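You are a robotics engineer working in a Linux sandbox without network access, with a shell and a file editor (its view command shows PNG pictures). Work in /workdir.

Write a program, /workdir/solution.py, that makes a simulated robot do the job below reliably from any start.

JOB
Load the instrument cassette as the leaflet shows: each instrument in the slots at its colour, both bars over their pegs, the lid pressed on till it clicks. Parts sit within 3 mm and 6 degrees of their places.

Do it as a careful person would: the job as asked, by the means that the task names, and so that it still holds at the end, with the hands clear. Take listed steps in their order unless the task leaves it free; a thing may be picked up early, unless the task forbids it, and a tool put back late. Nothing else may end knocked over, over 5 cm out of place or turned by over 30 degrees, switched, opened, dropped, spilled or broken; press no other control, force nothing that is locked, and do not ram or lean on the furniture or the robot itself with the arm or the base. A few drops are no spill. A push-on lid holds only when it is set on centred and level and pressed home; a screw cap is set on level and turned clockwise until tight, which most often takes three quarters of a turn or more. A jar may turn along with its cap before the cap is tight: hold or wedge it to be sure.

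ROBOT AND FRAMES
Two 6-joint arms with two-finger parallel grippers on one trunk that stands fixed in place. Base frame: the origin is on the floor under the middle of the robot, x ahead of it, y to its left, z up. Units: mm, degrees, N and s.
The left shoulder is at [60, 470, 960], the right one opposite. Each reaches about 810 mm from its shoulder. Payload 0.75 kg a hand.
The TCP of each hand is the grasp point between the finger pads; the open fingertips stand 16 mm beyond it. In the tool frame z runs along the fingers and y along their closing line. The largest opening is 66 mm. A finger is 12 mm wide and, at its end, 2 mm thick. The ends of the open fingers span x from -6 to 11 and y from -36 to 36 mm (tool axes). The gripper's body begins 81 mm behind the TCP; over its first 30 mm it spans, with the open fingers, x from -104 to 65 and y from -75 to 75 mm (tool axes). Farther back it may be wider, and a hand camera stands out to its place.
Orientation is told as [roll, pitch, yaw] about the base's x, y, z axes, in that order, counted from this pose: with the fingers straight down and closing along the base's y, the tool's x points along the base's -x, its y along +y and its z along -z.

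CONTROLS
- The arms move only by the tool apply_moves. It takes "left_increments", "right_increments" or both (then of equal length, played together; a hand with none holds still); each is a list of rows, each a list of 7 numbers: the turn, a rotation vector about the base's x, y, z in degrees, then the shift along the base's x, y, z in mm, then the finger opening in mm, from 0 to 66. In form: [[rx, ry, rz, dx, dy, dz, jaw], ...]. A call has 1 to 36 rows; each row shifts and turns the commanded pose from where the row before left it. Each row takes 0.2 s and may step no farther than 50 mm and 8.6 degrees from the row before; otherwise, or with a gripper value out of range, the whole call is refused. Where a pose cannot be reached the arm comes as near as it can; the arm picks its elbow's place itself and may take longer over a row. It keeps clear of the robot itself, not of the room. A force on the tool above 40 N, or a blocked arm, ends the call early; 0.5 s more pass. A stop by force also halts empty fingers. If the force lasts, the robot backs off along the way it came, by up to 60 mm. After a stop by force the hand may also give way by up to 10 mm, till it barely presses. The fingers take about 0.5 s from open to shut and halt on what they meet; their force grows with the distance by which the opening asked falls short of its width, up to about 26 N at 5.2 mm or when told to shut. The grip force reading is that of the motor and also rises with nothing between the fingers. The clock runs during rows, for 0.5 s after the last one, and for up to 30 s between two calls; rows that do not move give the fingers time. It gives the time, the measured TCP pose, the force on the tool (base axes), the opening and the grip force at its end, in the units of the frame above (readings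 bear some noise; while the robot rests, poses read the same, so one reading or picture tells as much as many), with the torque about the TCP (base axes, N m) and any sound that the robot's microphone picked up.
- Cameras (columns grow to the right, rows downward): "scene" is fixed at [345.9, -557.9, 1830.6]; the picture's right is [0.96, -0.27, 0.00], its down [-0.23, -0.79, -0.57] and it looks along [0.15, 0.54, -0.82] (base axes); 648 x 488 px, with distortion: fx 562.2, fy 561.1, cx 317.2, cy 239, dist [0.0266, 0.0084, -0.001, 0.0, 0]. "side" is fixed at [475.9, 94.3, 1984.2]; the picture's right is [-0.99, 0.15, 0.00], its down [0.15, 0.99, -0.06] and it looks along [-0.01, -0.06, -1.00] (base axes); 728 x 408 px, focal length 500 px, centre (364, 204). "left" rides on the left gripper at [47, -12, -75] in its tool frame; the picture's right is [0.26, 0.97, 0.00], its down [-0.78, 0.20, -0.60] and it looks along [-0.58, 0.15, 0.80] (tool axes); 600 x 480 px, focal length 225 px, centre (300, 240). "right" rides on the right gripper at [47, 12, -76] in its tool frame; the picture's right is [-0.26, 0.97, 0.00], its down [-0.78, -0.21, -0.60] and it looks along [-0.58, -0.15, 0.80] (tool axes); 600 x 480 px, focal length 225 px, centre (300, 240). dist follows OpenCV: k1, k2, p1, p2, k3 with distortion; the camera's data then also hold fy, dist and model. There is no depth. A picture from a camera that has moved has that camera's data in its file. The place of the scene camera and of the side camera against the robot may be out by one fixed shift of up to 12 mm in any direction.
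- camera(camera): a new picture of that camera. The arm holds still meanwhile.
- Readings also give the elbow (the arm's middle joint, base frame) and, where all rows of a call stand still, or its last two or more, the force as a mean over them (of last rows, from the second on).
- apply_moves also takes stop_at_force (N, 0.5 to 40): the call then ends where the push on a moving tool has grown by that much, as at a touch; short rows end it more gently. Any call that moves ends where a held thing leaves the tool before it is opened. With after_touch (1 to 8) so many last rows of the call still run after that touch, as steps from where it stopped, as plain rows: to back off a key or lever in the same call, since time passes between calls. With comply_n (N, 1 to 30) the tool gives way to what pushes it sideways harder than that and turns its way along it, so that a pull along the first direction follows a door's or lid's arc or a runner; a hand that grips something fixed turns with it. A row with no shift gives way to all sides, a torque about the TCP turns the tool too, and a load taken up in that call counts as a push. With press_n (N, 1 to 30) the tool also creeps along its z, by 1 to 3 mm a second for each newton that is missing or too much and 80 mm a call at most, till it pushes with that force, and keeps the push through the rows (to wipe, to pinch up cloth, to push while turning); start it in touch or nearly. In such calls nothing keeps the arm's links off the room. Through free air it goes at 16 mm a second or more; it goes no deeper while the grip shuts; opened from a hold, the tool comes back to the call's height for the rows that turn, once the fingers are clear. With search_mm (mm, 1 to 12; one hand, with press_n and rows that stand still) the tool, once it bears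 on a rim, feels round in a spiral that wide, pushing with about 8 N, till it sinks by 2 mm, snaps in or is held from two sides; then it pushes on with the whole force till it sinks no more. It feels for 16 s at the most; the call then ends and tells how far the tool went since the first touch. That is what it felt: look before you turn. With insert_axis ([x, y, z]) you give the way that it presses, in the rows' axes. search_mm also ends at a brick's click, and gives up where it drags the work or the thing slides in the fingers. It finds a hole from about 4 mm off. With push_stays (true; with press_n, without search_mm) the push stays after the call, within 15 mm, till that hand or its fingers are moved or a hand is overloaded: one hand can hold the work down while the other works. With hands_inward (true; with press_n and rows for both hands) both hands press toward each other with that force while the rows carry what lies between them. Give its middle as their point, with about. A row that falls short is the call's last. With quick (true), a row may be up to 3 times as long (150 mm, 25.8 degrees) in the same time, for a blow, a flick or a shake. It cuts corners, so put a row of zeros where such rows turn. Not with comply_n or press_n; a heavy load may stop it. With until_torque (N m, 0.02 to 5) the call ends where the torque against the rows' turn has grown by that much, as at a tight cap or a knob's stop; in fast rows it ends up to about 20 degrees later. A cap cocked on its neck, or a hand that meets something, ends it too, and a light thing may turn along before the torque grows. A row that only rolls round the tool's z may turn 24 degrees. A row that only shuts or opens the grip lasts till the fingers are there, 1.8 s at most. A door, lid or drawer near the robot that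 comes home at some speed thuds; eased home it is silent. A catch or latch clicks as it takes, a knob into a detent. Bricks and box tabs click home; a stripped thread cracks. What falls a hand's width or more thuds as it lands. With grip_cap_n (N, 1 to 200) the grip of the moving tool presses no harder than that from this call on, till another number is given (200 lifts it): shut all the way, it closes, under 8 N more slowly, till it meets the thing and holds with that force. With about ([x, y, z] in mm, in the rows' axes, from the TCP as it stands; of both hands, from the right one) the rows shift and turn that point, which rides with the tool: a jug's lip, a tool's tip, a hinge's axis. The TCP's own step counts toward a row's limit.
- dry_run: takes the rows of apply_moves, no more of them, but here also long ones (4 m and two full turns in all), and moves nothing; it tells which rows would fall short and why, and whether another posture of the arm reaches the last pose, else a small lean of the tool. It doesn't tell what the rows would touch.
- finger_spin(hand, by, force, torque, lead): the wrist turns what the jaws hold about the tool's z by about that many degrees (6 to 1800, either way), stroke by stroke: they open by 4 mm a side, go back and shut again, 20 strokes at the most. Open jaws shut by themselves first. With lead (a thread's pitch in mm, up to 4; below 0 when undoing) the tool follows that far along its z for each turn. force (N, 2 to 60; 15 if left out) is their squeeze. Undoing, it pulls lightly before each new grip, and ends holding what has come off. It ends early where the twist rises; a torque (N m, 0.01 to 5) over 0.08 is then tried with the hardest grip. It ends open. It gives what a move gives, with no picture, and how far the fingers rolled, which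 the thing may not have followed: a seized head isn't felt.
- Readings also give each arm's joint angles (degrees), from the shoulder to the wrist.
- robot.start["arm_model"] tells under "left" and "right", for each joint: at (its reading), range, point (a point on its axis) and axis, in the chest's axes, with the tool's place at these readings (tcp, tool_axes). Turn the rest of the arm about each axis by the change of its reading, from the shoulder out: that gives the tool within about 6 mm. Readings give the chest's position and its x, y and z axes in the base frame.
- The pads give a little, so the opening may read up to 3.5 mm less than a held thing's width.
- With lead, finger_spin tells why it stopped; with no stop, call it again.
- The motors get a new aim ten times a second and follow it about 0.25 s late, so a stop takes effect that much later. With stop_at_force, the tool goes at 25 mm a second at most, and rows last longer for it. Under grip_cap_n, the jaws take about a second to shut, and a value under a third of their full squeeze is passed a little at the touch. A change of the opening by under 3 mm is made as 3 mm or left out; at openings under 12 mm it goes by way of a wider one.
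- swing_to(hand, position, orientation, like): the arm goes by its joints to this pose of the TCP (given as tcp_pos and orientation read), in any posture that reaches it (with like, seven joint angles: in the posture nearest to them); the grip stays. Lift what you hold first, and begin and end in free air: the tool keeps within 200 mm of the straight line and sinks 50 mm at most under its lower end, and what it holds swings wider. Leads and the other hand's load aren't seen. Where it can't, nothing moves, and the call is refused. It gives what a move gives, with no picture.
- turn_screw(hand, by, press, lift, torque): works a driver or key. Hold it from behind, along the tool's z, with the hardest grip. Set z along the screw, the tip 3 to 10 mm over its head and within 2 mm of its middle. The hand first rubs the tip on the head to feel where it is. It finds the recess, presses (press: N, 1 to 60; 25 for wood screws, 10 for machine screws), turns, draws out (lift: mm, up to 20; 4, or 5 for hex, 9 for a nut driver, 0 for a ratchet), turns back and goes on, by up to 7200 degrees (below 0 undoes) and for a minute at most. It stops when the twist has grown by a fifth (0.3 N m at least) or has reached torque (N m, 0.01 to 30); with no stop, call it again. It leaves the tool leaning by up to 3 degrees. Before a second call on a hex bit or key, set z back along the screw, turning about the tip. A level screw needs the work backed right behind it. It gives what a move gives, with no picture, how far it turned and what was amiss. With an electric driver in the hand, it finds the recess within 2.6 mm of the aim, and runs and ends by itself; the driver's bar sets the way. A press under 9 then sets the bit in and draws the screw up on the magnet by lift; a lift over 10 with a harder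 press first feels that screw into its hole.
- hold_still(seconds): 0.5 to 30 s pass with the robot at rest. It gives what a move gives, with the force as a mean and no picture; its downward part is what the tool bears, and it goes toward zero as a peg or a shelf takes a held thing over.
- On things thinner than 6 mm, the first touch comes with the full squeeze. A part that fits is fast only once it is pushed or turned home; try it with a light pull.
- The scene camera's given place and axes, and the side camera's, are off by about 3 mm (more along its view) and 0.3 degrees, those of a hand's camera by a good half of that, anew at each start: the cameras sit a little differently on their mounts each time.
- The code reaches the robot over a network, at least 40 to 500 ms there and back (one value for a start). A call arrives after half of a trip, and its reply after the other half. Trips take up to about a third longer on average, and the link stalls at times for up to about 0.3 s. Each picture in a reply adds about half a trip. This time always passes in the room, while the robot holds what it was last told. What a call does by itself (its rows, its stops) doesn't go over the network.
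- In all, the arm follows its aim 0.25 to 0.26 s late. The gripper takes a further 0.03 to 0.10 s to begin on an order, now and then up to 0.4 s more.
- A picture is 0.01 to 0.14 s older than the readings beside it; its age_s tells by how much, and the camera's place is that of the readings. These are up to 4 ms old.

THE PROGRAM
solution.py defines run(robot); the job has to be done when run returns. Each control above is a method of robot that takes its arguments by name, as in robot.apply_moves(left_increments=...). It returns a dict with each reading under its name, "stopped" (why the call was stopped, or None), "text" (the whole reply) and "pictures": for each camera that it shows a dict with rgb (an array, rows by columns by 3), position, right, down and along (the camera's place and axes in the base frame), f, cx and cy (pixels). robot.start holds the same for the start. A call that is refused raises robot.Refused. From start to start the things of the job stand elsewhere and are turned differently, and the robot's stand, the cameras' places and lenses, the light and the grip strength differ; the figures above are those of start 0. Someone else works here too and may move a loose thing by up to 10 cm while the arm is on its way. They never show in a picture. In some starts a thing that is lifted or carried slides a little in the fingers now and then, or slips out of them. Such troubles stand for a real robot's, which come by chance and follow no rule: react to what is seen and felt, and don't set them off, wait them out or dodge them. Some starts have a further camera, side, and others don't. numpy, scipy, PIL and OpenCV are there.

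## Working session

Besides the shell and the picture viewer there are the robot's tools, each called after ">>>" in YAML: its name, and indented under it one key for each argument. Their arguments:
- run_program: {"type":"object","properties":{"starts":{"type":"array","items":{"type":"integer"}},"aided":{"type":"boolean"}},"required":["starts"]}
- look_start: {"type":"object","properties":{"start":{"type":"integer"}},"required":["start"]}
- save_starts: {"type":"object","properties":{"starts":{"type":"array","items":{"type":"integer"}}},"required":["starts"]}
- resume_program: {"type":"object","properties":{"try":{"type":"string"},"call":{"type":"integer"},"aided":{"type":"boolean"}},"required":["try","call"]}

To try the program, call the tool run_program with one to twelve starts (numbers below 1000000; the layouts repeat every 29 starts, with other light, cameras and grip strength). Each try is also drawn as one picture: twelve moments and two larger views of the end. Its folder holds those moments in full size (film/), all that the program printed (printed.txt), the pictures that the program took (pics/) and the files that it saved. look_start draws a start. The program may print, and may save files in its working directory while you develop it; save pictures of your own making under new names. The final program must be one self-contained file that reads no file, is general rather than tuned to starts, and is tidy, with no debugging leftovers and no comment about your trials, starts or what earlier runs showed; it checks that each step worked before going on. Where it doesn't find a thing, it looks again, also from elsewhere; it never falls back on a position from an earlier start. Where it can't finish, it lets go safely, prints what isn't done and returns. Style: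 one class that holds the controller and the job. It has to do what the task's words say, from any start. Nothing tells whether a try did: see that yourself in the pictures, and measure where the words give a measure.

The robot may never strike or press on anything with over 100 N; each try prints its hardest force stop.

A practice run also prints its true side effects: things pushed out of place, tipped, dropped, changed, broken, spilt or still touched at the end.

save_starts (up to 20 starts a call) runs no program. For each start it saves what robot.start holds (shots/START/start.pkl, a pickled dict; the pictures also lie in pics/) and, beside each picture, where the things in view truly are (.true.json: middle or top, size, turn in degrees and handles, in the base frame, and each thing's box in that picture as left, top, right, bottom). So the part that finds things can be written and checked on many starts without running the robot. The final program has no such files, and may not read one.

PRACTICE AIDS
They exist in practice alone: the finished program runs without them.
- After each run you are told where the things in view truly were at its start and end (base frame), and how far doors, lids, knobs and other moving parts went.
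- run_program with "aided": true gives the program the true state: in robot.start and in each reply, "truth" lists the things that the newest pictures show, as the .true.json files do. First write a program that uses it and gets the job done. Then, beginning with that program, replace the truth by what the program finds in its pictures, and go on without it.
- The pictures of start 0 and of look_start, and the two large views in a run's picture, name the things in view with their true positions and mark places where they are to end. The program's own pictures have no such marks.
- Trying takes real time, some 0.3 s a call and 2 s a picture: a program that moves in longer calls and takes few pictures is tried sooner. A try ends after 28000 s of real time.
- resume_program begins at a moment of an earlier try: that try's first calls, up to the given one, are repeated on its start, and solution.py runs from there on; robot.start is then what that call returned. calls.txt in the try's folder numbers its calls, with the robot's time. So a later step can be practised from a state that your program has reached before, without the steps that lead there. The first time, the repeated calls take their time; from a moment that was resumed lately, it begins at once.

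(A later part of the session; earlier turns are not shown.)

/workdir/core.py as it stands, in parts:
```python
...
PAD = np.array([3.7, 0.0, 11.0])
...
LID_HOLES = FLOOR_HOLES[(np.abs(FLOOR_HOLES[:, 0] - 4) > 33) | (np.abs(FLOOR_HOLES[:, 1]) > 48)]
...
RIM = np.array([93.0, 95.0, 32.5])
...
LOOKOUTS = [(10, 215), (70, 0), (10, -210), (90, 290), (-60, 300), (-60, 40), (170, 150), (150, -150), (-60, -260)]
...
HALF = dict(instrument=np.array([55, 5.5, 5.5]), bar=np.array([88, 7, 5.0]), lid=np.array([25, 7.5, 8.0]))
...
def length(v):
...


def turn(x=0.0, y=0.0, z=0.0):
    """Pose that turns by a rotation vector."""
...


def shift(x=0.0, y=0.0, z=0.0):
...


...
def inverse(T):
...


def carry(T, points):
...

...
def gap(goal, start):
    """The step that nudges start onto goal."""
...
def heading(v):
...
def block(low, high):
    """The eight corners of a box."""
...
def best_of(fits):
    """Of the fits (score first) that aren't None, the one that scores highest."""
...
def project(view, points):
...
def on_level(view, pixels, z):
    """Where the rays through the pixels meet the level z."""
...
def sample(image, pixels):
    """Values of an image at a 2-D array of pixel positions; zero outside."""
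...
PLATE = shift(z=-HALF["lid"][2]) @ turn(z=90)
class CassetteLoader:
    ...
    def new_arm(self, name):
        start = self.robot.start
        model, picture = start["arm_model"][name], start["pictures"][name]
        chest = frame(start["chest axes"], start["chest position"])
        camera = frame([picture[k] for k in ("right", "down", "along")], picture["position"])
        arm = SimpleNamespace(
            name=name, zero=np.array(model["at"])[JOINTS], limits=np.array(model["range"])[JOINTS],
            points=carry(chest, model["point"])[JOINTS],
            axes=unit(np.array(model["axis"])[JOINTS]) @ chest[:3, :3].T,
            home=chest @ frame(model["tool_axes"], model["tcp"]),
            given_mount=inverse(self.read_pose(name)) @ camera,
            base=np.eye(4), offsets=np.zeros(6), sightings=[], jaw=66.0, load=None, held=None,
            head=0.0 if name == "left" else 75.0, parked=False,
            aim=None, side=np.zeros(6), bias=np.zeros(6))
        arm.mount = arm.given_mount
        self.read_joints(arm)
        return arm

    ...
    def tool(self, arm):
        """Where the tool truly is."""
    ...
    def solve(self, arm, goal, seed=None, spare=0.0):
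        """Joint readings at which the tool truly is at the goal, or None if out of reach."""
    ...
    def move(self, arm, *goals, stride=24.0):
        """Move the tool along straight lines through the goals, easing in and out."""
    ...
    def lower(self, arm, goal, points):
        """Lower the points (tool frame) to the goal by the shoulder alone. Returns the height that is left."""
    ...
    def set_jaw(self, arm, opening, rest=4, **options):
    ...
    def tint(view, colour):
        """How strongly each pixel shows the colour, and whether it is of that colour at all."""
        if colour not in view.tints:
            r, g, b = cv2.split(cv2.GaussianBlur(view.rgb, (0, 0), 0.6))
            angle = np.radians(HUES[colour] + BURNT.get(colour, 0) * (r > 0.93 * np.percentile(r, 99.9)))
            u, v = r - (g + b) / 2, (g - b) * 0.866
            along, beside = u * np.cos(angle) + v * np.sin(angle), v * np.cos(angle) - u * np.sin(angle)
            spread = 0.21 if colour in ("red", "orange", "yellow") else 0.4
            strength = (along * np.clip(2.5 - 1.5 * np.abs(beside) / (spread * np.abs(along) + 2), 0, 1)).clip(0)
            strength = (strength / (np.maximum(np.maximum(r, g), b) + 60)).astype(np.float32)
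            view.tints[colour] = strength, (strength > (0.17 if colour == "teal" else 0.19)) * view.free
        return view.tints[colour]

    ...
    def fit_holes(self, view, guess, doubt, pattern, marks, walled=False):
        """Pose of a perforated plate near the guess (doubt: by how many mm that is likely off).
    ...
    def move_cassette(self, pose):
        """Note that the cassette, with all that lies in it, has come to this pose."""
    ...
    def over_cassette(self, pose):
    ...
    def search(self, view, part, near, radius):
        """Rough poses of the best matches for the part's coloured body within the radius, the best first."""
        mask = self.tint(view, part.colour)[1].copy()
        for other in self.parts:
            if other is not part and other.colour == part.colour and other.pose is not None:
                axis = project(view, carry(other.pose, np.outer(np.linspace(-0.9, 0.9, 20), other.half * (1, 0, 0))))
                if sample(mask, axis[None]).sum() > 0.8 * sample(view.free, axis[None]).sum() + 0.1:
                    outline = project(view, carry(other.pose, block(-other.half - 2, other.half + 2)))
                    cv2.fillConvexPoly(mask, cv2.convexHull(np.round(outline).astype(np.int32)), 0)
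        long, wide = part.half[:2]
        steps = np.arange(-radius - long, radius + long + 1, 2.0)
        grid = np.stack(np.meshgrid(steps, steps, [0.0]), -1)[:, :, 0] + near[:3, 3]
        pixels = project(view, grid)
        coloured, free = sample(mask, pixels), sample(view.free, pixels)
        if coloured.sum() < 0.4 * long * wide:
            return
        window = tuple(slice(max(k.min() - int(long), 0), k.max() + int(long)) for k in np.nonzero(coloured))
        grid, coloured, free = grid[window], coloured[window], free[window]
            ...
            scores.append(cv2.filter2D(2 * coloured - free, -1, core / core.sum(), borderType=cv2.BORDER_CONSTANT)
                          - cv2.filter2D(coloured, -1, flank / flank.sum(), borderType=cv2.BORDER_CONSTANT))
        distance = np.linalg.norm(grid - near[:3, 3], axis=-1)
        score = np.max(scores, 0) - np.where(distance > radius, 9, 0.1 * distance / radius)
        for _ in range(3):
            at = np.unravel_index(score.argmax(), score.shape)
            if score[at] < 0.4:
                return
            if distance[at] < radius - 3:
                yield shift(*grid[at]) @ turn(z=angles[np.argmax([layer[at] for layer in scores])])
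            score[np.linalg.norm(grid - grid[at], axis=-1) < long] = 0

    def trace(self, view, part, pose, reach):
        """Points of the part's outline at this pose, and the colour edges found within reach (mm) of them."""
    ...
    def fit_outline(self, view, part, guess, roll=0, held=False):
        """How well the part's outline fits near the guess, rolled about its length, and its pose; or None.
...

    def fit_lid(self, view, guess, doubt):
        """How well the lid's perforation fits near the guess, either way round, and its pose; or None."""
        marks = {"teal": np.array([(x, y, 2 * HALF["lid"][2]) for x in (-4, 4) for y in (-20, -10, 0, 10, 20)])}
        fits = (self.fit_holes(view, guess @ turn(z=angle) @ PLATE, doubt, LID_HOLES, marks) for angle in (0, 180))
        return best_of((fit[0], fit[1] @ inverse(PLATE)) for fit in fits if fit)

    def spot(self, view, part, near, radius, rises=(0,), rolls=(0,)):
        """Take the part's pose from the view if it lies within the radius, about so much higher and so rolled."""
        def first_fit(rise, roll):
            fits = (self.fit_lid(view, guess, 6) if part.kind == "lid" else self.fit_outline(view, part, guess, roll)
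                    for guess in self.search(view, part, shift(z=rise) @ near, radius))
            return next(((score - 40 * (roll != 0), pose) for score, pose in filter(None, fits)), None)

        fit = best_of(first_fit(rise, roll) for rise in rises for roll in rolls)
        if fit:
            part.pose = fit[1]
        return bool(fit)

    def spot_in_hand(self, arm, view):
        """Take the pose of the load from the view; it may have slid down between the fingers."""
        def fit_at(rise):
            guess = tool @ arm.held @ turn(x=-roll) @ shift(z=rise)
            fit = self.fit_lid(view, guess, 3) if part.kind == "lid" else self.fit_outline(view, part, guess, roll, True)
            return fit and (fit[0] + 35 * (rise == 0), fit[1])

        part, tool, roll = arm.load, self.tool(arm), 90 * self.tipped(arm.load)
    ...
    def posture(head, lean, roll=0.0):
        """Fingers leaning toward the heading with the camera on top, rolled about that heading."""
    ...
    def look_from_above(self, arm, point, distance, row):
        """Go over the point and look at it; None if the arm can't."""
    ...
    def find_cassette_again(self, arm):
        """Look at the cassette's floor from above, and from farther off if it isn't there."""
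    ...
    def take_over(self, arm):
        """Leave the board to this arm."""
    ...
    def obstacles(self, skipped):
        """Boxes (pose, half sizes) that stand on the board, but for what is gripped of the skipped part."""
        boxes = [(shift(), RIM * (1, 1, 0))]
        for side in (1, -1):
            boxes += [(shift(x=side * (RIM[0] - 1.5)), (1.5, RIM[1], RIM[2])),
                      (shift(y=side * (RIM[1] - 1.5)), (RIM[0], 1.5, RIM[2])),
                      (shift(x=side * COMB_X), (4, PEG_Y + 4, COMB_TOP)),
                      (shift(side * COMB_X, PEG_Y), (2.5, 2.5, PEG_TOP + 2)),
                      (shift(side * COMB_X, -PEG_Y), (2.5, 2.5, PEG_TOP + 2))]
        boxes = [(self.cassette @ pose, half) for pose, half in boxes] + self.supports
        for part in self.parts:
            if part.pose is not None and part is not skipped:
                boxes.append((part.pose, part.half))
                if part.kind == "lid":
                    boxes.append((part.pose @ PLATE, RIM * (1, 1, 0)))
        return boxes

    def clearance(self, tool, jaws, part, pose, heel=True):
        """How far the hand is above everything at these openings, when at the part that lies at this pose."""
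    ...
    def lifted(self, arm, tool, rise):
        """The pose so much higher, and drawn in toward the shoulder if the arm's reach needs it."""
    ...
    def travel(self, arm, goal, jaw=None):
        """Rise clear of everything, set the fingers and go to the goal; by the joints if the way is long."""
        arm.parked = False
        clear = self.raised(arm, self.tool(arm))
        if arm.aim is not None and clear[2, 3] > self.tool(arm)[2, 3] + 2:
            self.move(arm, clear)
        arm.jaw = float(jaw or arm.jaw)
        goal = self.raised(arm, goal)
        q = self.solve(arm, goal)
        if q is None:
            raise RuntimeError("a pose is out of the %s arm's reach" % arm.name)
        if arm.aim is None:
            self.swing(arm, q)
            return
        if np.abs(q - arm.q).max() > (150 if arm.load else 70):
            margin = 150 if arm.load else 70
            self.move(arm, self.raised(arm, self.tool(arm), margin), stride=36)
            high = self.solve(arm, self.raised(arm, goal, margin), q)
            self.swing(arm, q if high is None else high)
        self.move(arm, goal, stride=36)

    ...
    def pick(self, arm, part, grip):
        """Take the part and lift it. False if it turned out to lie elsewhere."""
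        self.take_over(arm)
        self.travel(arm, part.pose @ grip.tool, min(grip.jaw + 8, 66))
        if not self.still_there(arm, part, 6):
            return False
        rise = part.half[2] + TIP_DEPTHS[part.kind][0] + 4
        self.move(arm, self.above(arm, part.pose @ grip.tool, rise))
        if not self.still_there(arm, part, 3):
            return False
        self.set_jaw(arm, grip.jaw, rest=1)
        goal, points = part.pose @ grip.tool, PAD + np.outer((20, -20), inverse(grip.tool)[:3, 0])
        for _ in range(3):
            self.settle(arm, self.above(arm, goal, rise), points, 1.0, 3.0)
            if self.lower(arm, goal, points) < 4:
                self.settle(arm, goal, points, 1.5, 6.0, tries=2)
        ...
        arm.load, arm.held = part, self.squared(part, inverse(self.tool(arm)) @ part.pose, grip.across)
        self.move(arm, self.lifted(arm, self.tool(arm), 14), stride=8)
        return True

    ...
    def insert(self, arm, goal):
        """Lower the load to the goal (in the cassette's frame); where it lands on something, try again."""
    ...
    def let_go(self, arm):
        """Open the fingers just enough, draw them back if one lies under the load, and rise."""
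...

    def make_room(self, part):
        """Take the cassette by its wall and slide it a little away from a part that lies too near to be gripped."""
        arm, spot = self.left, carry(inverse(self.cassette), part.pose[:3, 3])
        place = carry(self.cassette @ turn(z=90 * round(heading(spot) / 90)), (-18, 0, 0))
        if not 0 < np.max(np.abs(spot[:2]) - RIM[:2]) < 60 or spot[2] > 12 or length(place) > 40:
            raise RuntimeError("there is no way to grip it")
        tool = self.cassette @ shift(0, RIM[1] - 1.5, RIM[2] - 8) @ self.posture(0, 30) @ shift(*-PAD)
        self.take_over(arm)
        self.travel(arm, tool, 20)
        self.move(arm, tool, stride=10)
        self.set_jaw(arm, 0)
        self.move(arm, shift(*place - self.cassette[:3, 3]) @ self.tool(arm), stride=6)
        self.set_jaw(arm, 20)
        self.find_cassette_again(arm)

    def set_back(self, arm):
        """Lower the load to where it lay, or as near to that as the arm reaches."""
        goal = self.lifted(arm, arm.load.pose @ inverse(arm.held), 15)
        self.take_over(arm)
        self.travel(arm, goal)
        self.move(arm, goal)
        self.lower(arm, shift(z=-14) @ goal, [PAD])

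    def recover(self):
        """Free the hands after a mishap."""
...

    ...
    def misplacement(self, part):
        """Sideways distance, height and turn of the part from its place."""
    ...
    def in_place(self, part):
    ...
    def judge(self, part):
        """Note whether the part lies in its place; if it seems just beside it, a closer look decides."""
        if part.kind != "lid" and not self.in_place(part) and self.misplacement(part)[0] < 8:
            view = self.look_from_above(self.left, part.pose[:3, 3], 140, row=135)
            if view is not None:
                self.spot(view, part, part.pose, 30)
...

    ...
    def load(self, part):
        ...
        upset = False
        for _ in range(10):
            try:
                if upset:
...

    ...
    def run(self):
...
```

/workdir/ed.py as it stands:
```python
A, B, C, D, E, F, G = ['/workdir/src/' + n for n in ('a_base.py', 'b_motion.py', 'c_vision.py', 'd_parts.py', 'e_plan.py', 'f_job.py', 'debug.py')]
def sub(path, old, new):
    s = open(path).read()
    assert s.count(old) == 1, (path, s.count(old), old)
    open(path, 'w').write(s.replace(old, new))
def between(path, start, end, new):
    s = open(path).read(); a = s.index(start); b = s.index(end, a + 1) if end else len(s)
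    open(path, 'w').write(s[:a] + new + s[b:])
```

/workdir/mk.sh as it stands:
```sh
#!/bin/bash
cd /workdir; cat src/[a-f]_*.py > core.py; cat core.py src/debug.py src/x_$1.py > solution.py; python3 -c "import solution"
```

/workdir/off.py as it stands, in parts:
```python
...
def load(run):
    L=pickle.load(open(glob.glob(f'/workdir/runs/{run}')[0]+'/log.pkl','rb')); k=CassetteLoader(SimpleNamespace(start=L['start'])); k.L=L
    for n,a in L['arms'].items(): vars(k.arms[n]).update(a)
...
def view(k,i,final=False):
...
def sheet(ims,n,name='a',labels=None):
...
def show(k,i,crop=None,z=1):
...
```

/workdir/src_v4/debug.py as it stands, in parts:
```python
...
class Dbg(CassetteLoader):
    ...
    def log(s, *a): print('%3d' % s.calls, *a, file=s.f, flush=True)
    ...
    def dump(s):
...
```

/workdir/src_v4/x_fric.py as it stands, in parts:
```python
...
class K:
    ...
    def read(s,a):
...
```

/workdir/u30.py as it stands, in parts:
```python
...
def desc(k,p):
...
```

```bash
cd /workdir && cat > /tmp/e.py <<'EOF'
import sys; sys.path.insert(0,'/workdir')
from ed import *
between(D, "    def fit_lid(", "    def spot(", '''    def fit_lid(self, view, guess, held=False):
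        """How well the lid's holes and handle fit near the guess, and its pose; or None.

        Unless it is held, it may lie either way round.
        """
        def fit_turned(angle):
            fit = self.fit_holes(view, guess @ turn(z=angle) @ PLATE, 3 if held else 6, LID_HOLES, {"teal": handle})
            if fit is None:
                return None
            pose = fit[1] @ inverse(PLATE)
            points, edges, normals, _ = self.trace(view, self.parts[-1], pose, 4)
            errors = np.sum((edges - project(view, carry(pose, points))) * normals, 1)
            spread = np.mean(np.abs(errors - np.median(errors))) if len(errors) > 20 else 4
            return fit[0] - 4 * spread, pose

        handle = np.array([(x, y, 2 * HALF["lid"][2]) for x in (-4, 4) for y in (-20, -10, 0, 10, 20)])
        return best_of(map(fit_turned, (0,) if held else (0, 180)))

''')
sub(D, "self.fit_lid(view, guess, 6)", "self.fit_lid(view, guess)")
sub(D, '''            fit = self.fit_lid(view, guess, 3) if part.kind == "lid" else self.fit_outline(view, part, guess, roll, True)
            return fit and (fit[0] + 35 * (rise == 0), fit[1])
''', '''            if part.kind == "lid":
                return self.fit_lid(view, guess, held=True)
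            fit = self.fit_outline(view, part, guess, roll, held=True)
            return fit and (fit[0] + 35 * (rise == 0), fit[1])
''')
sub(E, "if np.abs(q - arm.q).max() > (150 if arm.load else 70):", "if np.abs(q - arm.q).max() > (150 if arm.load else 70) or self.solve(arm, goal, arm.q) is None:")
sub(F, '''        self.move(arm, self.lifted(arm, self.tool(arm), 14), stride=8)
''', '''        arm.source = self.lifted(arm, self.tool(arm), 14)
        self.move(arm, arm.source, stride=8)
''')
between(F, "    def set_back(", "    def recover(", '''    def set_back(self, arm):
        """Lower the load to where it was taken from."""
        self.take_over(arm)
        self.travel(arm, arm.source)
        self.move(arm, self.lifted(arm, arm.source, 0))
        self.lower(arm, shift(z=-13) @ arm.source, [PAD])

''')
sub(B, "load=None, held=None,", "load=None, held=None, source=None,")
sub(F, "        for _ in range(10):\n", "        for _ in range(14):\n")
EOF
python3 /tmp/e.py && ./mk.sh job && cat > u34.py <<'EOF'
from off import *
n=0
for r in sorted(glob.glob('runs/03[1358]_*'))[int(sys.argv[1])::2]:
    k=load(r[5:]); p=k.parts[8]; tool=k.tool
    for i,d in enumerate(k.L['V']):
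        for nm,T in d['fits']:
            if nm!='lid' or T is None: continue
            k.tool=tool; v=view(k,i); a=k.arms[d['name']]; n+=1
            if d['load']=='lid':
                t=v.pose@inverse(d['mount']); k.tool=lambda arm:t; a.load=p; p.pose=d['parts']['lid']; a.held=d['held']; ok=k.spot_in_hand(a,v); P=t@a.held
            else:
                f=k.fit_lid(v,T); ok=bool(f); P=f[1] if f else T
            g=gap(P,T)
            if not ok or np.abs(g).max()>0.5: print(r,i,d['load'],ok,g)
print(n,'views')
EOF
python3 u34.py 0 & python3 u34.py 1; wait
```

```text
runs/038_start278 64 lid True [   1.51   -2.5     0.      1.99    0.78 -179.99]
192 views
191 views
```

```bash
cd /workdir && cat > src/x_fault.py <<'EOF'
def body(k):
    faults = {'blue instrument', 'second bar', 'lid'}; check = k.check_load
    def check2(arm):
        if arm.load.name in faults:
            faults.remove(arm.load.name); raise RuntimeError('injected')
        return check(arm)
    k.check_load = check2
    k.run()
EOF
./mk.sh fault; python3 -c "print([(n,n%29) for n in (307,313,314,304)])"
```

```text
[(307, 17), (313, 23), (314, 24), (304, 14)]
```

>>> run_program:
  starts: [307,313,314,304]

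```text
start 307: the program ran to its end; ended at 1111 s after 455 calls; force stops 0; side effects: none; picture: runs/039_start307/film.png
truly, at the start (base frame, mm): blue mirror middle [524.0, 248.0, 925.0], turned -96.0 degrees; red explorer middle [519.0, 342.0, 925.0], turned -96.0 degrees; green scaler middle [503.0, 188.0, 925.0], turned -96.0 degrees; yellow excavator middle [516.0, 311.0, 925.0], turned -96.0 degrees; purple plugger middle [506.0, 218.0, 925.0], turned -96.0 degrees; orange burnisher middle [513.0, 280.0, 925.0], turned -96.0 degrees; retaining bar middle [654.0, 238.0, 921.0], turned -96.0 degrees; retaining bar middle [633.0, 39.0, 921.0], turned -96.0 degrees; cassette lid middle [487.0, -160.0, 922.0], turned -96.0 degrees; instrument cassette middle [490.0, 62.0, 927.0], turned -96.0 degrees; instrument board middle [528.0, 45.0, 914.0], turned -96.0 degrees
truly, at the end (base frame, mm): blue mirror middle [502.0, 128.0, 926.0], turned -93.0 degrees; red explorer middle [485.0, 104.0, 926.0], turned -93.0 degrees; green scaler middle [484.0, 79.0, 926.0], turned -93.0 degrees; yellow excavator middle [483.0, 54.0, 926.0], turned -93.0 degrees; purple plugger middle [481.0, 30.0, 926.0], turned -93.0 degrees; orange burnisher middle [480.0, 5.0, 926.0], turned -93.0 degrees; retaining bar middle [517.0, 65.0, 936.0], turned -93.0 degrees; retaining bar middle [636.0, 48.0, 915.0], turned -60.0 degrees; cassette lid middle [486.0, -160.0, 922.0], turned -96.0 degrees; folded scrub top middle [728.0, -457.0, 929.0], turned -95.0 degrees; folded scrub top middle [734.0, -453.0, 909.0], turned -97.0 degrees; instrument cassette middle [483.0, 67.0, 927.0], turned -93.0 degrees
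blue instrument: injected
ok blu 1.6 -0.2 c101 p8
ok fir 0.2 -0.6 c237 p10
second bar: injected
   !! 380 stopped in row 8 (left hand): the held thing left the tool; the commanded pose is now the measured one | ['stopped in row 8 (left hand): the held thing left the tool; the commanded pose is now the measured one']
second bar: the left arm was stopped: stopped in row 8 (left hand): the held thing left the tool; the commanded pose is now the measured one
second bar: there is no way to grip it
  CASSETTE MOVED [-7.4  4.8  0.   0.   0.   2.9]
second bar: there is no way to grip it
second bar: there is no way to grip it
second bar: there is no way to grip it
second bar: there is no way to grip it
second bar: there is no way to grip it
second bar: there is no way to grip it
second bar: there is no way to grip it
FAILED sec 188.8 -24.0 c328 p18
giving up on the second bar
Not in place: second bar, lid

start 313: the program ran to its end; ended at 758 s after 382 calls; force stops 0; side effects: none; picture: runs/039_start313/film.png
truly, at the start (base frame, mm): blue mirror middle [560.0, 302.0, 925.0], turned -89.0 degrees; red explorer middle [544.0, 395.0, 925.0], turned -89.0 degrees; green scaler middle [546.0, 240.0, 925.0], turned -89.0 degrees; yellow excavator middle [545.0, 364.0, 925.0], turned -89.0 degrees; purple plugger middle [546.0, 271.0, 925.0], turned -89.0 degrees; orange burnisher middle [545.0, 333.0, 925.0], turned -89.0 degrees; retaining bar middle [690.0, 308.0, 921.0], turned -89.0 degrees; retaining bar middle [692.0, 108.0, 921.0], turned -89.0 degrees; cassette lid middle [525.0, -142.0, 920.0], turned 177.0 degrees
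truly, at the end (base frame, mm): blue mirror middle [560.0, 176.0, 926.0], turned -89.0 degrees; red explorer middle [546.0, 151.0, 926.0], turned -89.0 degrees; green scaler middle [546.0, 126.0, 926.0], turned -89.0 degrees; yellow excavator middle [548.0, 101.0, 926.0], turned -89.0 degrees; purple plugger middle [548.0, 75.0, 926.0], turned -89.0 degrees; orange burnisher middle [548.0, 50.0, 926.0], turned -89.0 degrees; retaining bar middle [581.0, 114.0, 936.0], turned -89.0 degrees; retaining bar middle [735.0, 109.0, 915.0], turned -60.0 degrees; cassette lid middle [525.0, -142.0, 920.0], turned 177.0 degrees; instrument cassette middle [547.0, 113.0, 927.0], turned -89.0 degrees
blue instrument: injected
ok blu 1.1 1.3 c104 p8
ok fir 0.4 -1.2 c224 p11
second bar: injected
second bar: there is no way to grip it
second bar: there is no way to grip it
second bar: there is no way to grip it
second bar: there is no way to grip it
second bar: there is no way to grip it
second bar: there is no way to grip it
second bar: there is no way to grip it
second bar: there is no way to grip it
second bar: there is no way to grip it
second bar: there is no way to grip it
second bar: there is no way to grip it
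second bar: there is no way to grip it
second bar: there is no way to grip it
FAILED sec 232.4 -40.1 c269 p15
giving up on the second bar
Not in place: second bar, lid

start 314: the program ran to its end; ended at 758 s after 346 calls; force stops 0; side effects: none; picture: runs/039_start314/film.png
truly, at the start (base frame, mm): blue mirror middle [525.0, 211.0, 925.0], turned -95.0 degrees; red explorer middle [518.0, 305.0, 925.0], turned -95.0 degrees; green scaler middle [506.0, 151.0, 925.0], turned -95.0 degrees; yellow excavator middle [516.0, 274.0, 925.0], turned -95.0 degrees; purple plugger middle [508.0, 182.0, 925.0], turned -95.0 degrees; orange burnisher middle [513.0, 243.0, 925.0], turned -95.0 degrees; retaining bar middle [656.0, 205.0, 921.0], turned -95.0 degrees; retaining bar middle [639.0, 6.0, 921.0], turned -95.0 degrees; cassette lid middle [497.0, -197.0, 922.0], turned -95.0 degrees; instrument cassette middle [495.0, 24.0, 927.0], turned -95.0 degrees; instrument board middle [534.0, 9.0, 914.0], turned -95.0 degrees
truly, at the end (base frame, mm): blue mirror middle [514.0, 85.0, 926.0], turned -94.0 degrees; red explorer middle [496.0, 62.0, 926.0], turned -94.0 degrees; green scaler middle [494.0, 37.0, 926.0], turned -94.0 degrees; yellow excavator middle [494.0, 11.0, 926.0], turned -95.0 degrees; purple plugger middle [491.0, -14.0, 926.0], turned -95.0 degrees; orange burnisher middle [489.0, -39.0, 926.0], turned -94.0 degrees; retaining bar middle [528.0, 21.0, 936.0], turned -94.0 degrees; retaining bar middle [680.0, 6.0, 915.0], turned -66.0 degrees; cassette lid middle [497.0, -197.0, 922.0], turned -95.0 degrees
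blue instrument: injected
ok blu 0.5 0.5 c82 p8
second bar: injected
second bar: there is no way to grip it
second bar: there is no way to grip it
second bar: there is no way to grip it
second bar: there is no way to grip it
second bar: there is no way to grip it
second bar: there is no way to grip it
second bar: there is no way to grip it
second bar: there is no way to grip it
second bar: there is no way to grip it
second bar: there is no way to grip it
second bar: there is no way to grip it
second bar: there is no way to grip it
second bar: there is no way to grip it
FAILED sec 227.5 -30.0 c232 p15
giving up on the second bar
Not in place: second bar, lid

start 304: the program ran to its end; ended at 926 s after 448 calls; force stops 0; side effects: none; picture: runs/039_start304/film.png
truly, at the start (base frame, mm): blue mirror middle [452.0, 301.0, 925.0], turned -80.0 degrees; red explorer middle [422.0, 391.0, 925.0], turned -80.0 degrees; green scaler middle [448.0, 238.0, 925.0], turned -80.0 degrees; yellow excavator middle [427.0, 360.0, 925.0], turned -80.0 degrees; purple plugger middle [443.0, 268.0, 925.0], turned -80.0 degrees; orange burnisher middle [432.0, 330.0, 925.0], turned -80.0 degrees; retaining bar middle [580.0, 327.0, 921.0], turned -80.0 degrees; retaining bar middle [613.0, 130.0, 921.0], turned -80.0 degrees; cassette lid middle [471.0, -137.0, 920.0], turned 2.0 degrees; instrument cassette middle [469.0, 113.0, 927.0], turned -80.0 degrees; instrument board middle [510.0, 108.0, 914.0], turned -80.0 degrees
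truly, at the end (base frame, mm): blue mirror middle [472.0, 177.0, 926.0], turned -80.0 degrees; red explorer middle [461.0, 150.0, 926.0], turned -80.0 degrees; green scaler middle [466.0, 125.0, 926.0], turned -80.0 degrees; yellow excavator middle [470.0, 101.0, 926.0], turned -80.0 degrees; purple plugger middle [475.0, 77.0, 926.0], turned -80.0 degrees; orange burnisher middle [478.0, 51.0, 926.0], turned -80.0 degrees; retaining bar middle [435.0, 107.0, 936.0], turned -81.0 degrees; retaining bar middle [502.0, 119.0, 936.0], turned -80.0 degrees; cassette lid middle [469.0, 113.0, 953.0], turned 100.0 degrees; instrument cassette middle [469.0, 113.0, 927.0], turned -80.0 degrees; rumpled scrub top middle [645.0, 619.0, 944.0], its own corners (two of the hem, then the upper outer ends) [[668.0, 528.0, 903.0], [624.0, 626.0, 902.0], [785.0, 561.0, 912.0], [597.0, 541.0, 901.0]], the middle of its top edge [658.0, 733.0, 905.0], 12% lying open; instrument board middle [510.0, 108.0, 914.0], turned -80.0 degrees
blue instrument: injected
ok blu 0.8 0.2 c98 p8
first bar: there is no way to grip it
ok fir 0.5 -0.8 c232 p7
second bar: injected
ok sec 0.5 -0.6 c285 p8
lid: injected
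ok lid 0.4 0.3 c342 p13
The cassette is loaded and closed.
```

```bash
cd /workdir && grep "first bar" runs/039_start304/log.txt | cut -c1-160 | head -8; grep -h "isn't in the hand" runs/0{24,29,30,31,33,35,38}_*/printed.txt | sort | uniq -c; sed -n '/PLAN second bar/,$p' runs/039_start307/log.txt | grep -v "floor\|settle\|lower" | cut -c1-130 | head -24
cat > u35.py <<'EOF'
exec(open('u30.py').read().split('R=sorted')[0])
for run in sys.argv[1:]:
    r='runs/'+run; k=load(run); c=re.search(r'(\d+) PLAN second',open(r+'/log.txt').read())[1]
    ck=pickle.load(open(f'{r}/ck_{c}.pkl','rb')); ck.pop('body'); vars(k).update(ck); p=k.parts[7]; p.missed=[]
    d=k.L['V'][-1]; k.move_cassette(d['cassette']); p.pose=d['parts']['second bar']; print(run,(inverse(k.cassette)@p.pose)[:3,[0,3]].T.ravel(),p.pose[2,1].round(2))
    for e in (0,1):
        k.move_cassette(k.cassette@shift(-17)); print('  ',e,desc(k,p),flush=True)
EOF
python3 u35.py 039_start307 039_start314 > /tmp/a.txt & python3 u35.py 039_start313; wait; cat /tmp/a.txt; grep "spot.*second" runs/039_start313/log.txt | tail -13 | cut -c1-130
```

```text
 42    spot v11 first bar [145.3 192.9   7.   -0.    0.  -90. ] ((304, 299, 340, -0.05, 1), array([ 0.04, -0.14]))
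232 NO PLAN first bar 104.8
238    spot v48 first bar [146.8 -11.1   3.8   0.   -0.  -90. ] ((250, 236, 340, -1.13, 1), array([ 1.84, -3.34]))
238 PLAN first bar left z [ 0.59  0.08 -0.8 ] y [-0.   -0.99 -0.1 ] off 20.0 jaw 26.9 goal [ 34.    0.   23.5   0.    0.  -90. ] 0.2
243    spot v49 first bar [144.8  -7.9   6.3  -0.    0.  -90.3] ((339, 339, 340, 0.21, 1), array([-0.  , -0.27]))
245    spot v50 first bar [144.8  -7.9   6.4  -0.    0.  -90.3] ((338, 333, 340, 0.1, 1), array([-0.06, -0.31]))
285    spot v54 first bar [ 34.5   0.3  22.7   0.   -0.  -89.9] ((340, 265, 340, -0.23, 1), array([1.17, 0.44]))
342    spot v63 first bar [ 34.3   0.4  22.9   0.    0.  -89.9] ((340, 293, 340, -0.24, 1), array([ 0.34, -0.72]))
328 PLAN second bar left z [ 0.58  0.34 -0.74] y [ 0.27 -0.94 -0.22] off -78.0 jaw 30.4 goal [ 42.4  42.4  37.5   0.    0.  -45. ]
333    spot v58 second bar [145.8  -7.5   6.7   0.    0.  -90.1] ((330, 327, 340, -0.17, 1), array([ 0.67, -1.3 ]))
335    spot v59 second bar [145.7  -7.4   6.7   0.    0.  -90.1] ((240, 225, 244, -0.24, 0), array([ 0.4 , -2.18]))
343    jaw 0 13.5 27.5
351    jaw 20.3 20.3 0.1
359    spot v60 second bar [181.6  -0.9  -5.1   0.1  -4.2 -68.9] ((243, 238, 340, -0.89, 0), array([0.57, 1.89]))
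359 PLAN second bar left z [ 0.71  0.16 -0.69] y [-0.   -0.97 -0.22] off -78.0 jaw 28.0 goal [ 42.4  42.4  37.5   0.    0.  -45. ]
364    spot v61 second bar [177.7  -0.8   4.5   0.1  -8.  -67.7] ((310, 279, 340, 0.6, 1), array([-4.37,  7.17]))
366    spot v62 second bar [178.4  -3.1   4.5  -0.   -0.  -68.7] ((216, 160, 233, 0.7, 0), array([-4.  ,  5.65]))
366 PLAN second bar left z [ 0.71  0.07 -0.7 ] y [-0.   -0.99 -0.1 ] off -78.0 jaw 26.9 goal [ 42.4  42.4  37.5   0.    0.  -45. ]
369    spot v63 second bar [177.6  -0.2  11.2   0.1  -6.7 -67.7] ((288, 271, 340, -0.16, 1), array([-0.78,  7.06]))
369 PLAN second bar left z [ 0.65  0.29 -0.71] y [ 0.41 -0.91 -0.  ] off -66.0 jaw 29.6 goal [-34.    0.   23.5   0.    0.  -90. ]
371    spot v64 second bar [178.5  -1.7   9.2  -0.   -6.4 -67.8] ((286, 267, 340, -0.1, 1), array([-0.24,  6.5 ]))
373    spot v65 second bar [177.7  -1.8   9.7  -0.   -7.1 -67.8] ((286, 266, 340, -0.07, 1), array([-0.62,  7.19]))
377    jaw 0 12.8 28.5
380    !! 380 stopped in row 8 (left hand): the held thing left the tool; the commanded pose is now the measured one | ['stopped i
382    jaw 7.0 5.9 0.1
389    spot v66 second bar [155.3   5.   -1.6   0.   -0.  -53. ] ((237, 224, 267, -1.29, 0), array([1.63, 1.38]))
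389 NO PLAN second bar 23.7
391    jaw 66 66.1 0.0
395    spot v67 second bar [151.8   5.8   6.1   0.   -3.8 -52. ] ((244, 225, 340, -0.33, 1), array([0.97, 0.74]))
395 NO PLAN second bar 18.6
398    jaw 0 2.9 28.4
400    jaw 20 20.0 0.1
039_start313 [  0.45  -0.89  -0.   187.65  -0.4   -1.  ] 0.0
   0 NONE
   1 NONE
039_start307 [  0.55  -0.84   0.   158.35 -14.11  -1.  ] 0.0
   0 l l30 r-0 s-0 o-66 j6 22s
   1 l l30 r-0 s-0 o-66 j12 2s
039_start314 [  0.43  -0.9   -0.   186.39   2.06  -1.  ] 0.0
   0 NONE
   1 NONE
302    spot v61 second bar [192.2  -6.6  -6.1   0.   -3.8 -62.3] ((242, 213, 340, -1.26, 0), array([0.91, 1.23]))
308    spot v62 second bar [188.2  -0.8  -1.    0.   -0.  -63.6] ((204, 134, 220, -1.36, 0), array([1.66, 1.89]))
314    spot v63 second bar [197.6 -10.7 -16.7   0.   -0.  -63. ] ((239, 223, 280, -1.92, 0), array([2.69, 0.5 ]))
320    spot v64 second bar [192.9  -6.8  -7.6   0.   -3.1 -62.6] ((237, 184, 302, -1.29, 0), array([1.43, 1.91]))
326    spot v65 second bar [186.1   0.3  -1.   -0.   -0.  -64. ] ((185, 151, 208, -1.43, 0), array([1.13, 1.36]))
332    spot v66 second bar [196.4  -9.3 -14.5   0.   -0.  -63.2] ((241, 217, 278, -1.98, 0), array([2.55, 0.66]))
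338    spot v67 second bar [193.7  -7.5  -9.1   0.   -2.6 -62.7] ((239, 179, 289, -1.23, 0), array([1.36, 1.6 ]))
344    spot v68 second bar [194.8  -5.8 -12.3  -0.   -0.  -64.1] ((210, 177, 263, -1.39, 0), array([1.19, 1.12]))
350    spot v69 second bar [195.8  -9.3 -14.9   0.   -0.  -62.9] ((240, 222, 259, -1.95, 0), array([2.87, 0.43]))
356    spot v70 second bar [197.7  -8.9 -14.6   0.   -0.  -63.6] ((236, 163, 287, -1.27, 0), array([1.58, 1.02]))
362    spot v71 second bar [195.5  -6.1 -12.7  -0.   -0.  -64.2] ((210, 180, 269, -1.34, 0), array([1.07, 1.89]))
368    spot v72 second bar [187.7  -0.4  -1.    0.   -0.  -63.5] ((217, 193, 233, -2.43, 0), array([2.8 , 1.26]))
374    spot v73 second bar [198.2 -10.6 -16.6   0.   -0.  -63.3] ((243, 218, 282, -2.02, 0), array([2.68, 0.31]))
```

```bash
cd /workdir && grep "spot v1[1-3] .* bar" runs/039_start304/log.txt | cut -c1-160; python3 - <<'EOF'
import sys; sys.path.insert(0,'/workdir')
from off import *
k=load('039_start304'); v=view(k,11); s,m=k.tint(v,'teal'); d=k.L['V'][11]; T=dict(d['fits'])['first bar']; p=k.parts[6]
axis = project(v, carry(T, np.outer(np.linspace(-0.9, 0.9, 20), p.half * (1, 0, 0)))); print(sample(s,axis[None]))
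c=(100,0,600,200)
sheet([show(k,11,c,2),cv2.resize(np.dstack([m*255,s*500,s*500]).clip(0,255).astype(np.uint8)[c[1]:c[3],c[0]:c[2]],None,fx=2,fy=2)],1)
EOF
```

```text
 42    spot v11 first bar [145.3 192.9   7.   -0.    0.  -90. ] ((304, 299, 340, -0.05, 1), array([ 0.04, -0.14]))
 42    spot v11 second bar [145.3 192.9   7.   -0.    0.  -90. ] ((304, 299, 340, -0.05, 1), array([ 0.04, -0.14]))
[[0.15 0.17 0.16 0.17 0.17 0.18 0.19 0.19 0.2  0.21 0.22 0.22 0.22 0.23 0.24 0.25 0.26 0.27 0.27 0.23]]
```

View /workdir/v/a.png

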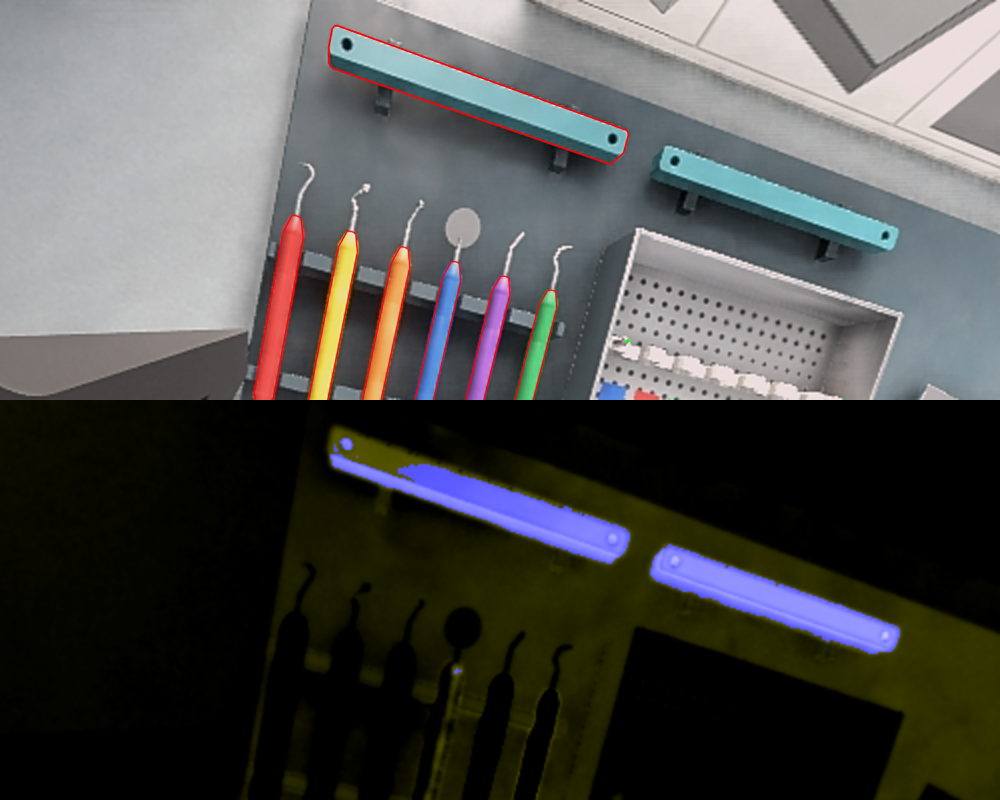

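```bash
cd /workdir && cat > u36.py <<'EOF'
from off import *
out=[]
for r in sorted(glob.glob('runs/0[23][0-9]_*'))[int(sys.argv[1])::2]:
    if r[5:8] not in ('029','030','031','033','035','038','039'): continue
    k=load(r[5:]); P={p.name:p for p in k.parts}
    for i,d in enumerate(k.L['V']):
        if not d['fits'] or d['load']: continue
        v=view(k,i)
        for n,T in d['fits']:
            if T is None: continue
            p=P[n]; s,m=k.tint(v,p.colour); L=np.outer(np.linspace(-0.8,0.8,20),p.half*(1,0,0))
            def at(Q):
                px=project(v,carry(T,Q))[None]; f=sample(v.free,px)[0]>0.99; return sample(s,px)[0][f]
            core=at(np.vstack([L+(0,y,0) for y in (-3,0,3)])); fl=at(np.vstack([L+(0,y,0) for y in (-19,19)]))
            if len(core)>10 and len(fl)>5: out.append((r[5:],i,n,p.colour+p.kind,np.percentile(core,25),np.percentile(fl,70)))
pickle.dump(out,open('/tmp/g%s.pkl'%sys.argv[1],'wb'))
EOF
python3 u36.py 0 & python3 u36.py 1; wait
python3 - <<'EOF'
import pickle,numpy as np
np.set_printoptions(linewidth=200,precision=3,suppress=True)
O=sum((pickle.load(open('/tmp/g%d.pkl'%i,'rb')) for i in (0,1)),[])
for c in sorted({o[3] for o in O}):
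    A=np.array([o[4:] for o in O if o[3]==c]); w=min((o for o in O if o[3]==c),key=lambda o:o[4])
    print(c,len(A),'core',np.percentile(A[:,0],[0,0.5,2,10,50]),'flank',np.percentile(A[:,1],[50,90,99,100]),w[:2])
EOF
```

```text
blueinstrument 397 core [0.331 0.336 0.346 0.371 0.398] flank [0.046 0.073 0.092 0.102] ('029_start173', 24)
greeninstrument 382 core [0.278 0.29  0.296 0.317 0.341] flank [0.    0.007 0.017 0.022] ('033_start219', 14)
orangeinstrument 382 core [0.342 0.355 0.396 0.454 0.496] flank [0.    0.02  0.029 0.045] ('039_start304', 47)
purpleinstrument 382 core [0.248 0.251 0.259 0.271 0.293] flank [0.    0.003 0.01  0.011] ('033_start219', 43)
redinstrument 382 core [0.429 0.439 0.452 0.478 0.507] flank [0.    0.004 0.01  0.016] ('030_start193', 22)
tealbar 888 core [0.176 0.204 0.217 0.236 0.267] flank [0.061 0.083 0.103 0.297] ('035_start245', 11)
teallid 380 core [0.207 0.215 0.234 0.254 0.286] flank [0.006 0.019 0.033 0.036] ('035_start242', 56)
yellowinstrument 406 core [0.    0.293 0.384 0.45  0.51 ] flank [0.    0.    0.003 0.007] ('031_start206', 58)
```

```bash
cd /workdir && cat > /tmp/e.py <<'EOF'
import sys; sys.path.insert(0,'/workdir')
from ed import *
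sub(C, '(0.17 if colour == "teal" else 0.19)', '(0.145 if colour == "teal" else 0.19)')
sub(D, '''        mask = self.tint(view, part.colour)[1].copy()
        for other in self.parts:
            if other is not part and other.colour == part.colour and other.pose is not None:
                axis = project(view, carry(other.pose, np.outer(np.linspace(-0.9, 0.9, 20), other.half * (1, 0, 0))))
                if sample(mask, axis[None]).sum() > 0.8 * sample(view.free, axis[None]).sum() + 0.1:
                    outline = project(view, carry(other.pose, block(-other.half - 2, other.half + 2)))
                    cv2.fillConvexPoly(mask, cv2.convexHull(np.round(outline).astype(np.int32)), 0)
''', '''        mask = self.tint(view, part.colour)[1].copy()
        others = [p for p in self.parts if p is not part and p.colour == part.colour and p.pose is not None]
        for other in others:
            axis = project(view, carry(other.pose, np.outer(np.linspace(-0.9, 0.9, 20), other.half * (1, 0, 0))))
            if sample(mask, axis[None]).sum() > 0.8 * sample(view.free, axis[None]).sum() + 0.1:
                outline = project(view, carry(other.pose, block(-other.half - 2, other.half + 2)))
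                cv2.fillConvexPoly(mask, cv2.convexHull(np.round(outline).astype(np.int32)), 0)
''')
sub(D, '''            if distance[at] < radius - 3:
''', '''            if distance[at] < radius - 3 and all(length(other.pose[:3, 3] - grid[at]) > 15 for other in others):
''')
between(F, "    def make_room(self, part):", "    def set_back(", '''    def make_room(self, part):
        """Take the cassette by its wall and slide it a little away from a part that lies too near to be gripped."""
        arm, points = self.left, carry(inverse(self.cassette) @ part.pose, part.hull)
        spot = min(points, key=lambda point: np.abs(point[:2]).max())
        place = carry(self.cassette @ turn(z=90 * round(heading(spot) / 90)), (-15, 0, 0))
        if self.over_cassette(part.pose) or np.max(np.abs(spot[:2]) - RIM[:2]) > 60 or length(place) > 38:
            raise RuntimeError("there is no way to grip it")
        tool = self.cassette @ shift(0, RIM[1] - 1.5, RIM[2] - 8) @ self.posture(0, 30) @ shift(*-PAD)
        self.take_over(arm)
        self.travel(arm, tool, 20)
        self.move(arm, tool, stride=10)
        self.set_jaw(arm, 0)
        tool = shift(*place - self.cassette[:3, 3]) @ self.tool(arm)
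        for _ in range(2):
            self.move(arm, tool, stride=6)
        self.let_go(arm)
        self.find_cassette_again(arm)

''')
sub(F, '''        """Note whether the part lies in its place; if it seems just beside it, a closer look decides."""
        if part.kind != "lid" and not self.in_place(part) and self.misplacement(part)[0] < 8:
            view = self.look_from_above(self.left, part.pose[:3, 3], 140, row=135)
''', '''        """Note whether the part lies in its place; if it seems not to, a closer look decides."""
        if part.kind != "lid" and not self.in_place(part):
            view = self.look_from_above(self.left, part.pose[:3, 3], 85 + part.half[0], row=135)
''')
EOF
python3 /tmp/e.py && ./mk.sh fault && cat > u37.py <<'EOF'
from off import *
n=0
for r in sorted(glob.glob('runs/03[13589]_*'))[int(sys.argv[1])::2]:
    k=load(r[5:]); P={p.name:p for p in k.parts}
    for i,d in enumerate(k.L['V']):
        if d['load']: continue
        for q in k.parts: q.pose=d['parts'][q.name]
        for nm,T in d['fits']:
            p=P[nm]
            if p.colour!='teal' or p.pose is not None: continue
            v=view(k,i); k.cassette=d['cassette']; n+=1
            c=on_level(v,(300,165),10); place=min(([x,y,10] for x,y in LOOKOUTS),key=lambda q:length(q-c))
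            ok=k.spot(v,p,shift(*place)@turn(z=-90),240)
            if ok!=(T is not None) or (ok and np.abs(gap(p.pose,T)).max()>1.5): print(r,i,nm,ok and p.pose[:3,3],T is not None and T[:3,3])
print(n,'views')
EOF
python3 u37.py 0 & python3 u37.py 1; wait
```

```text
142 views
runs/039_start304 11 second bar False [145.28 192.94   7.  ]
145 views
```

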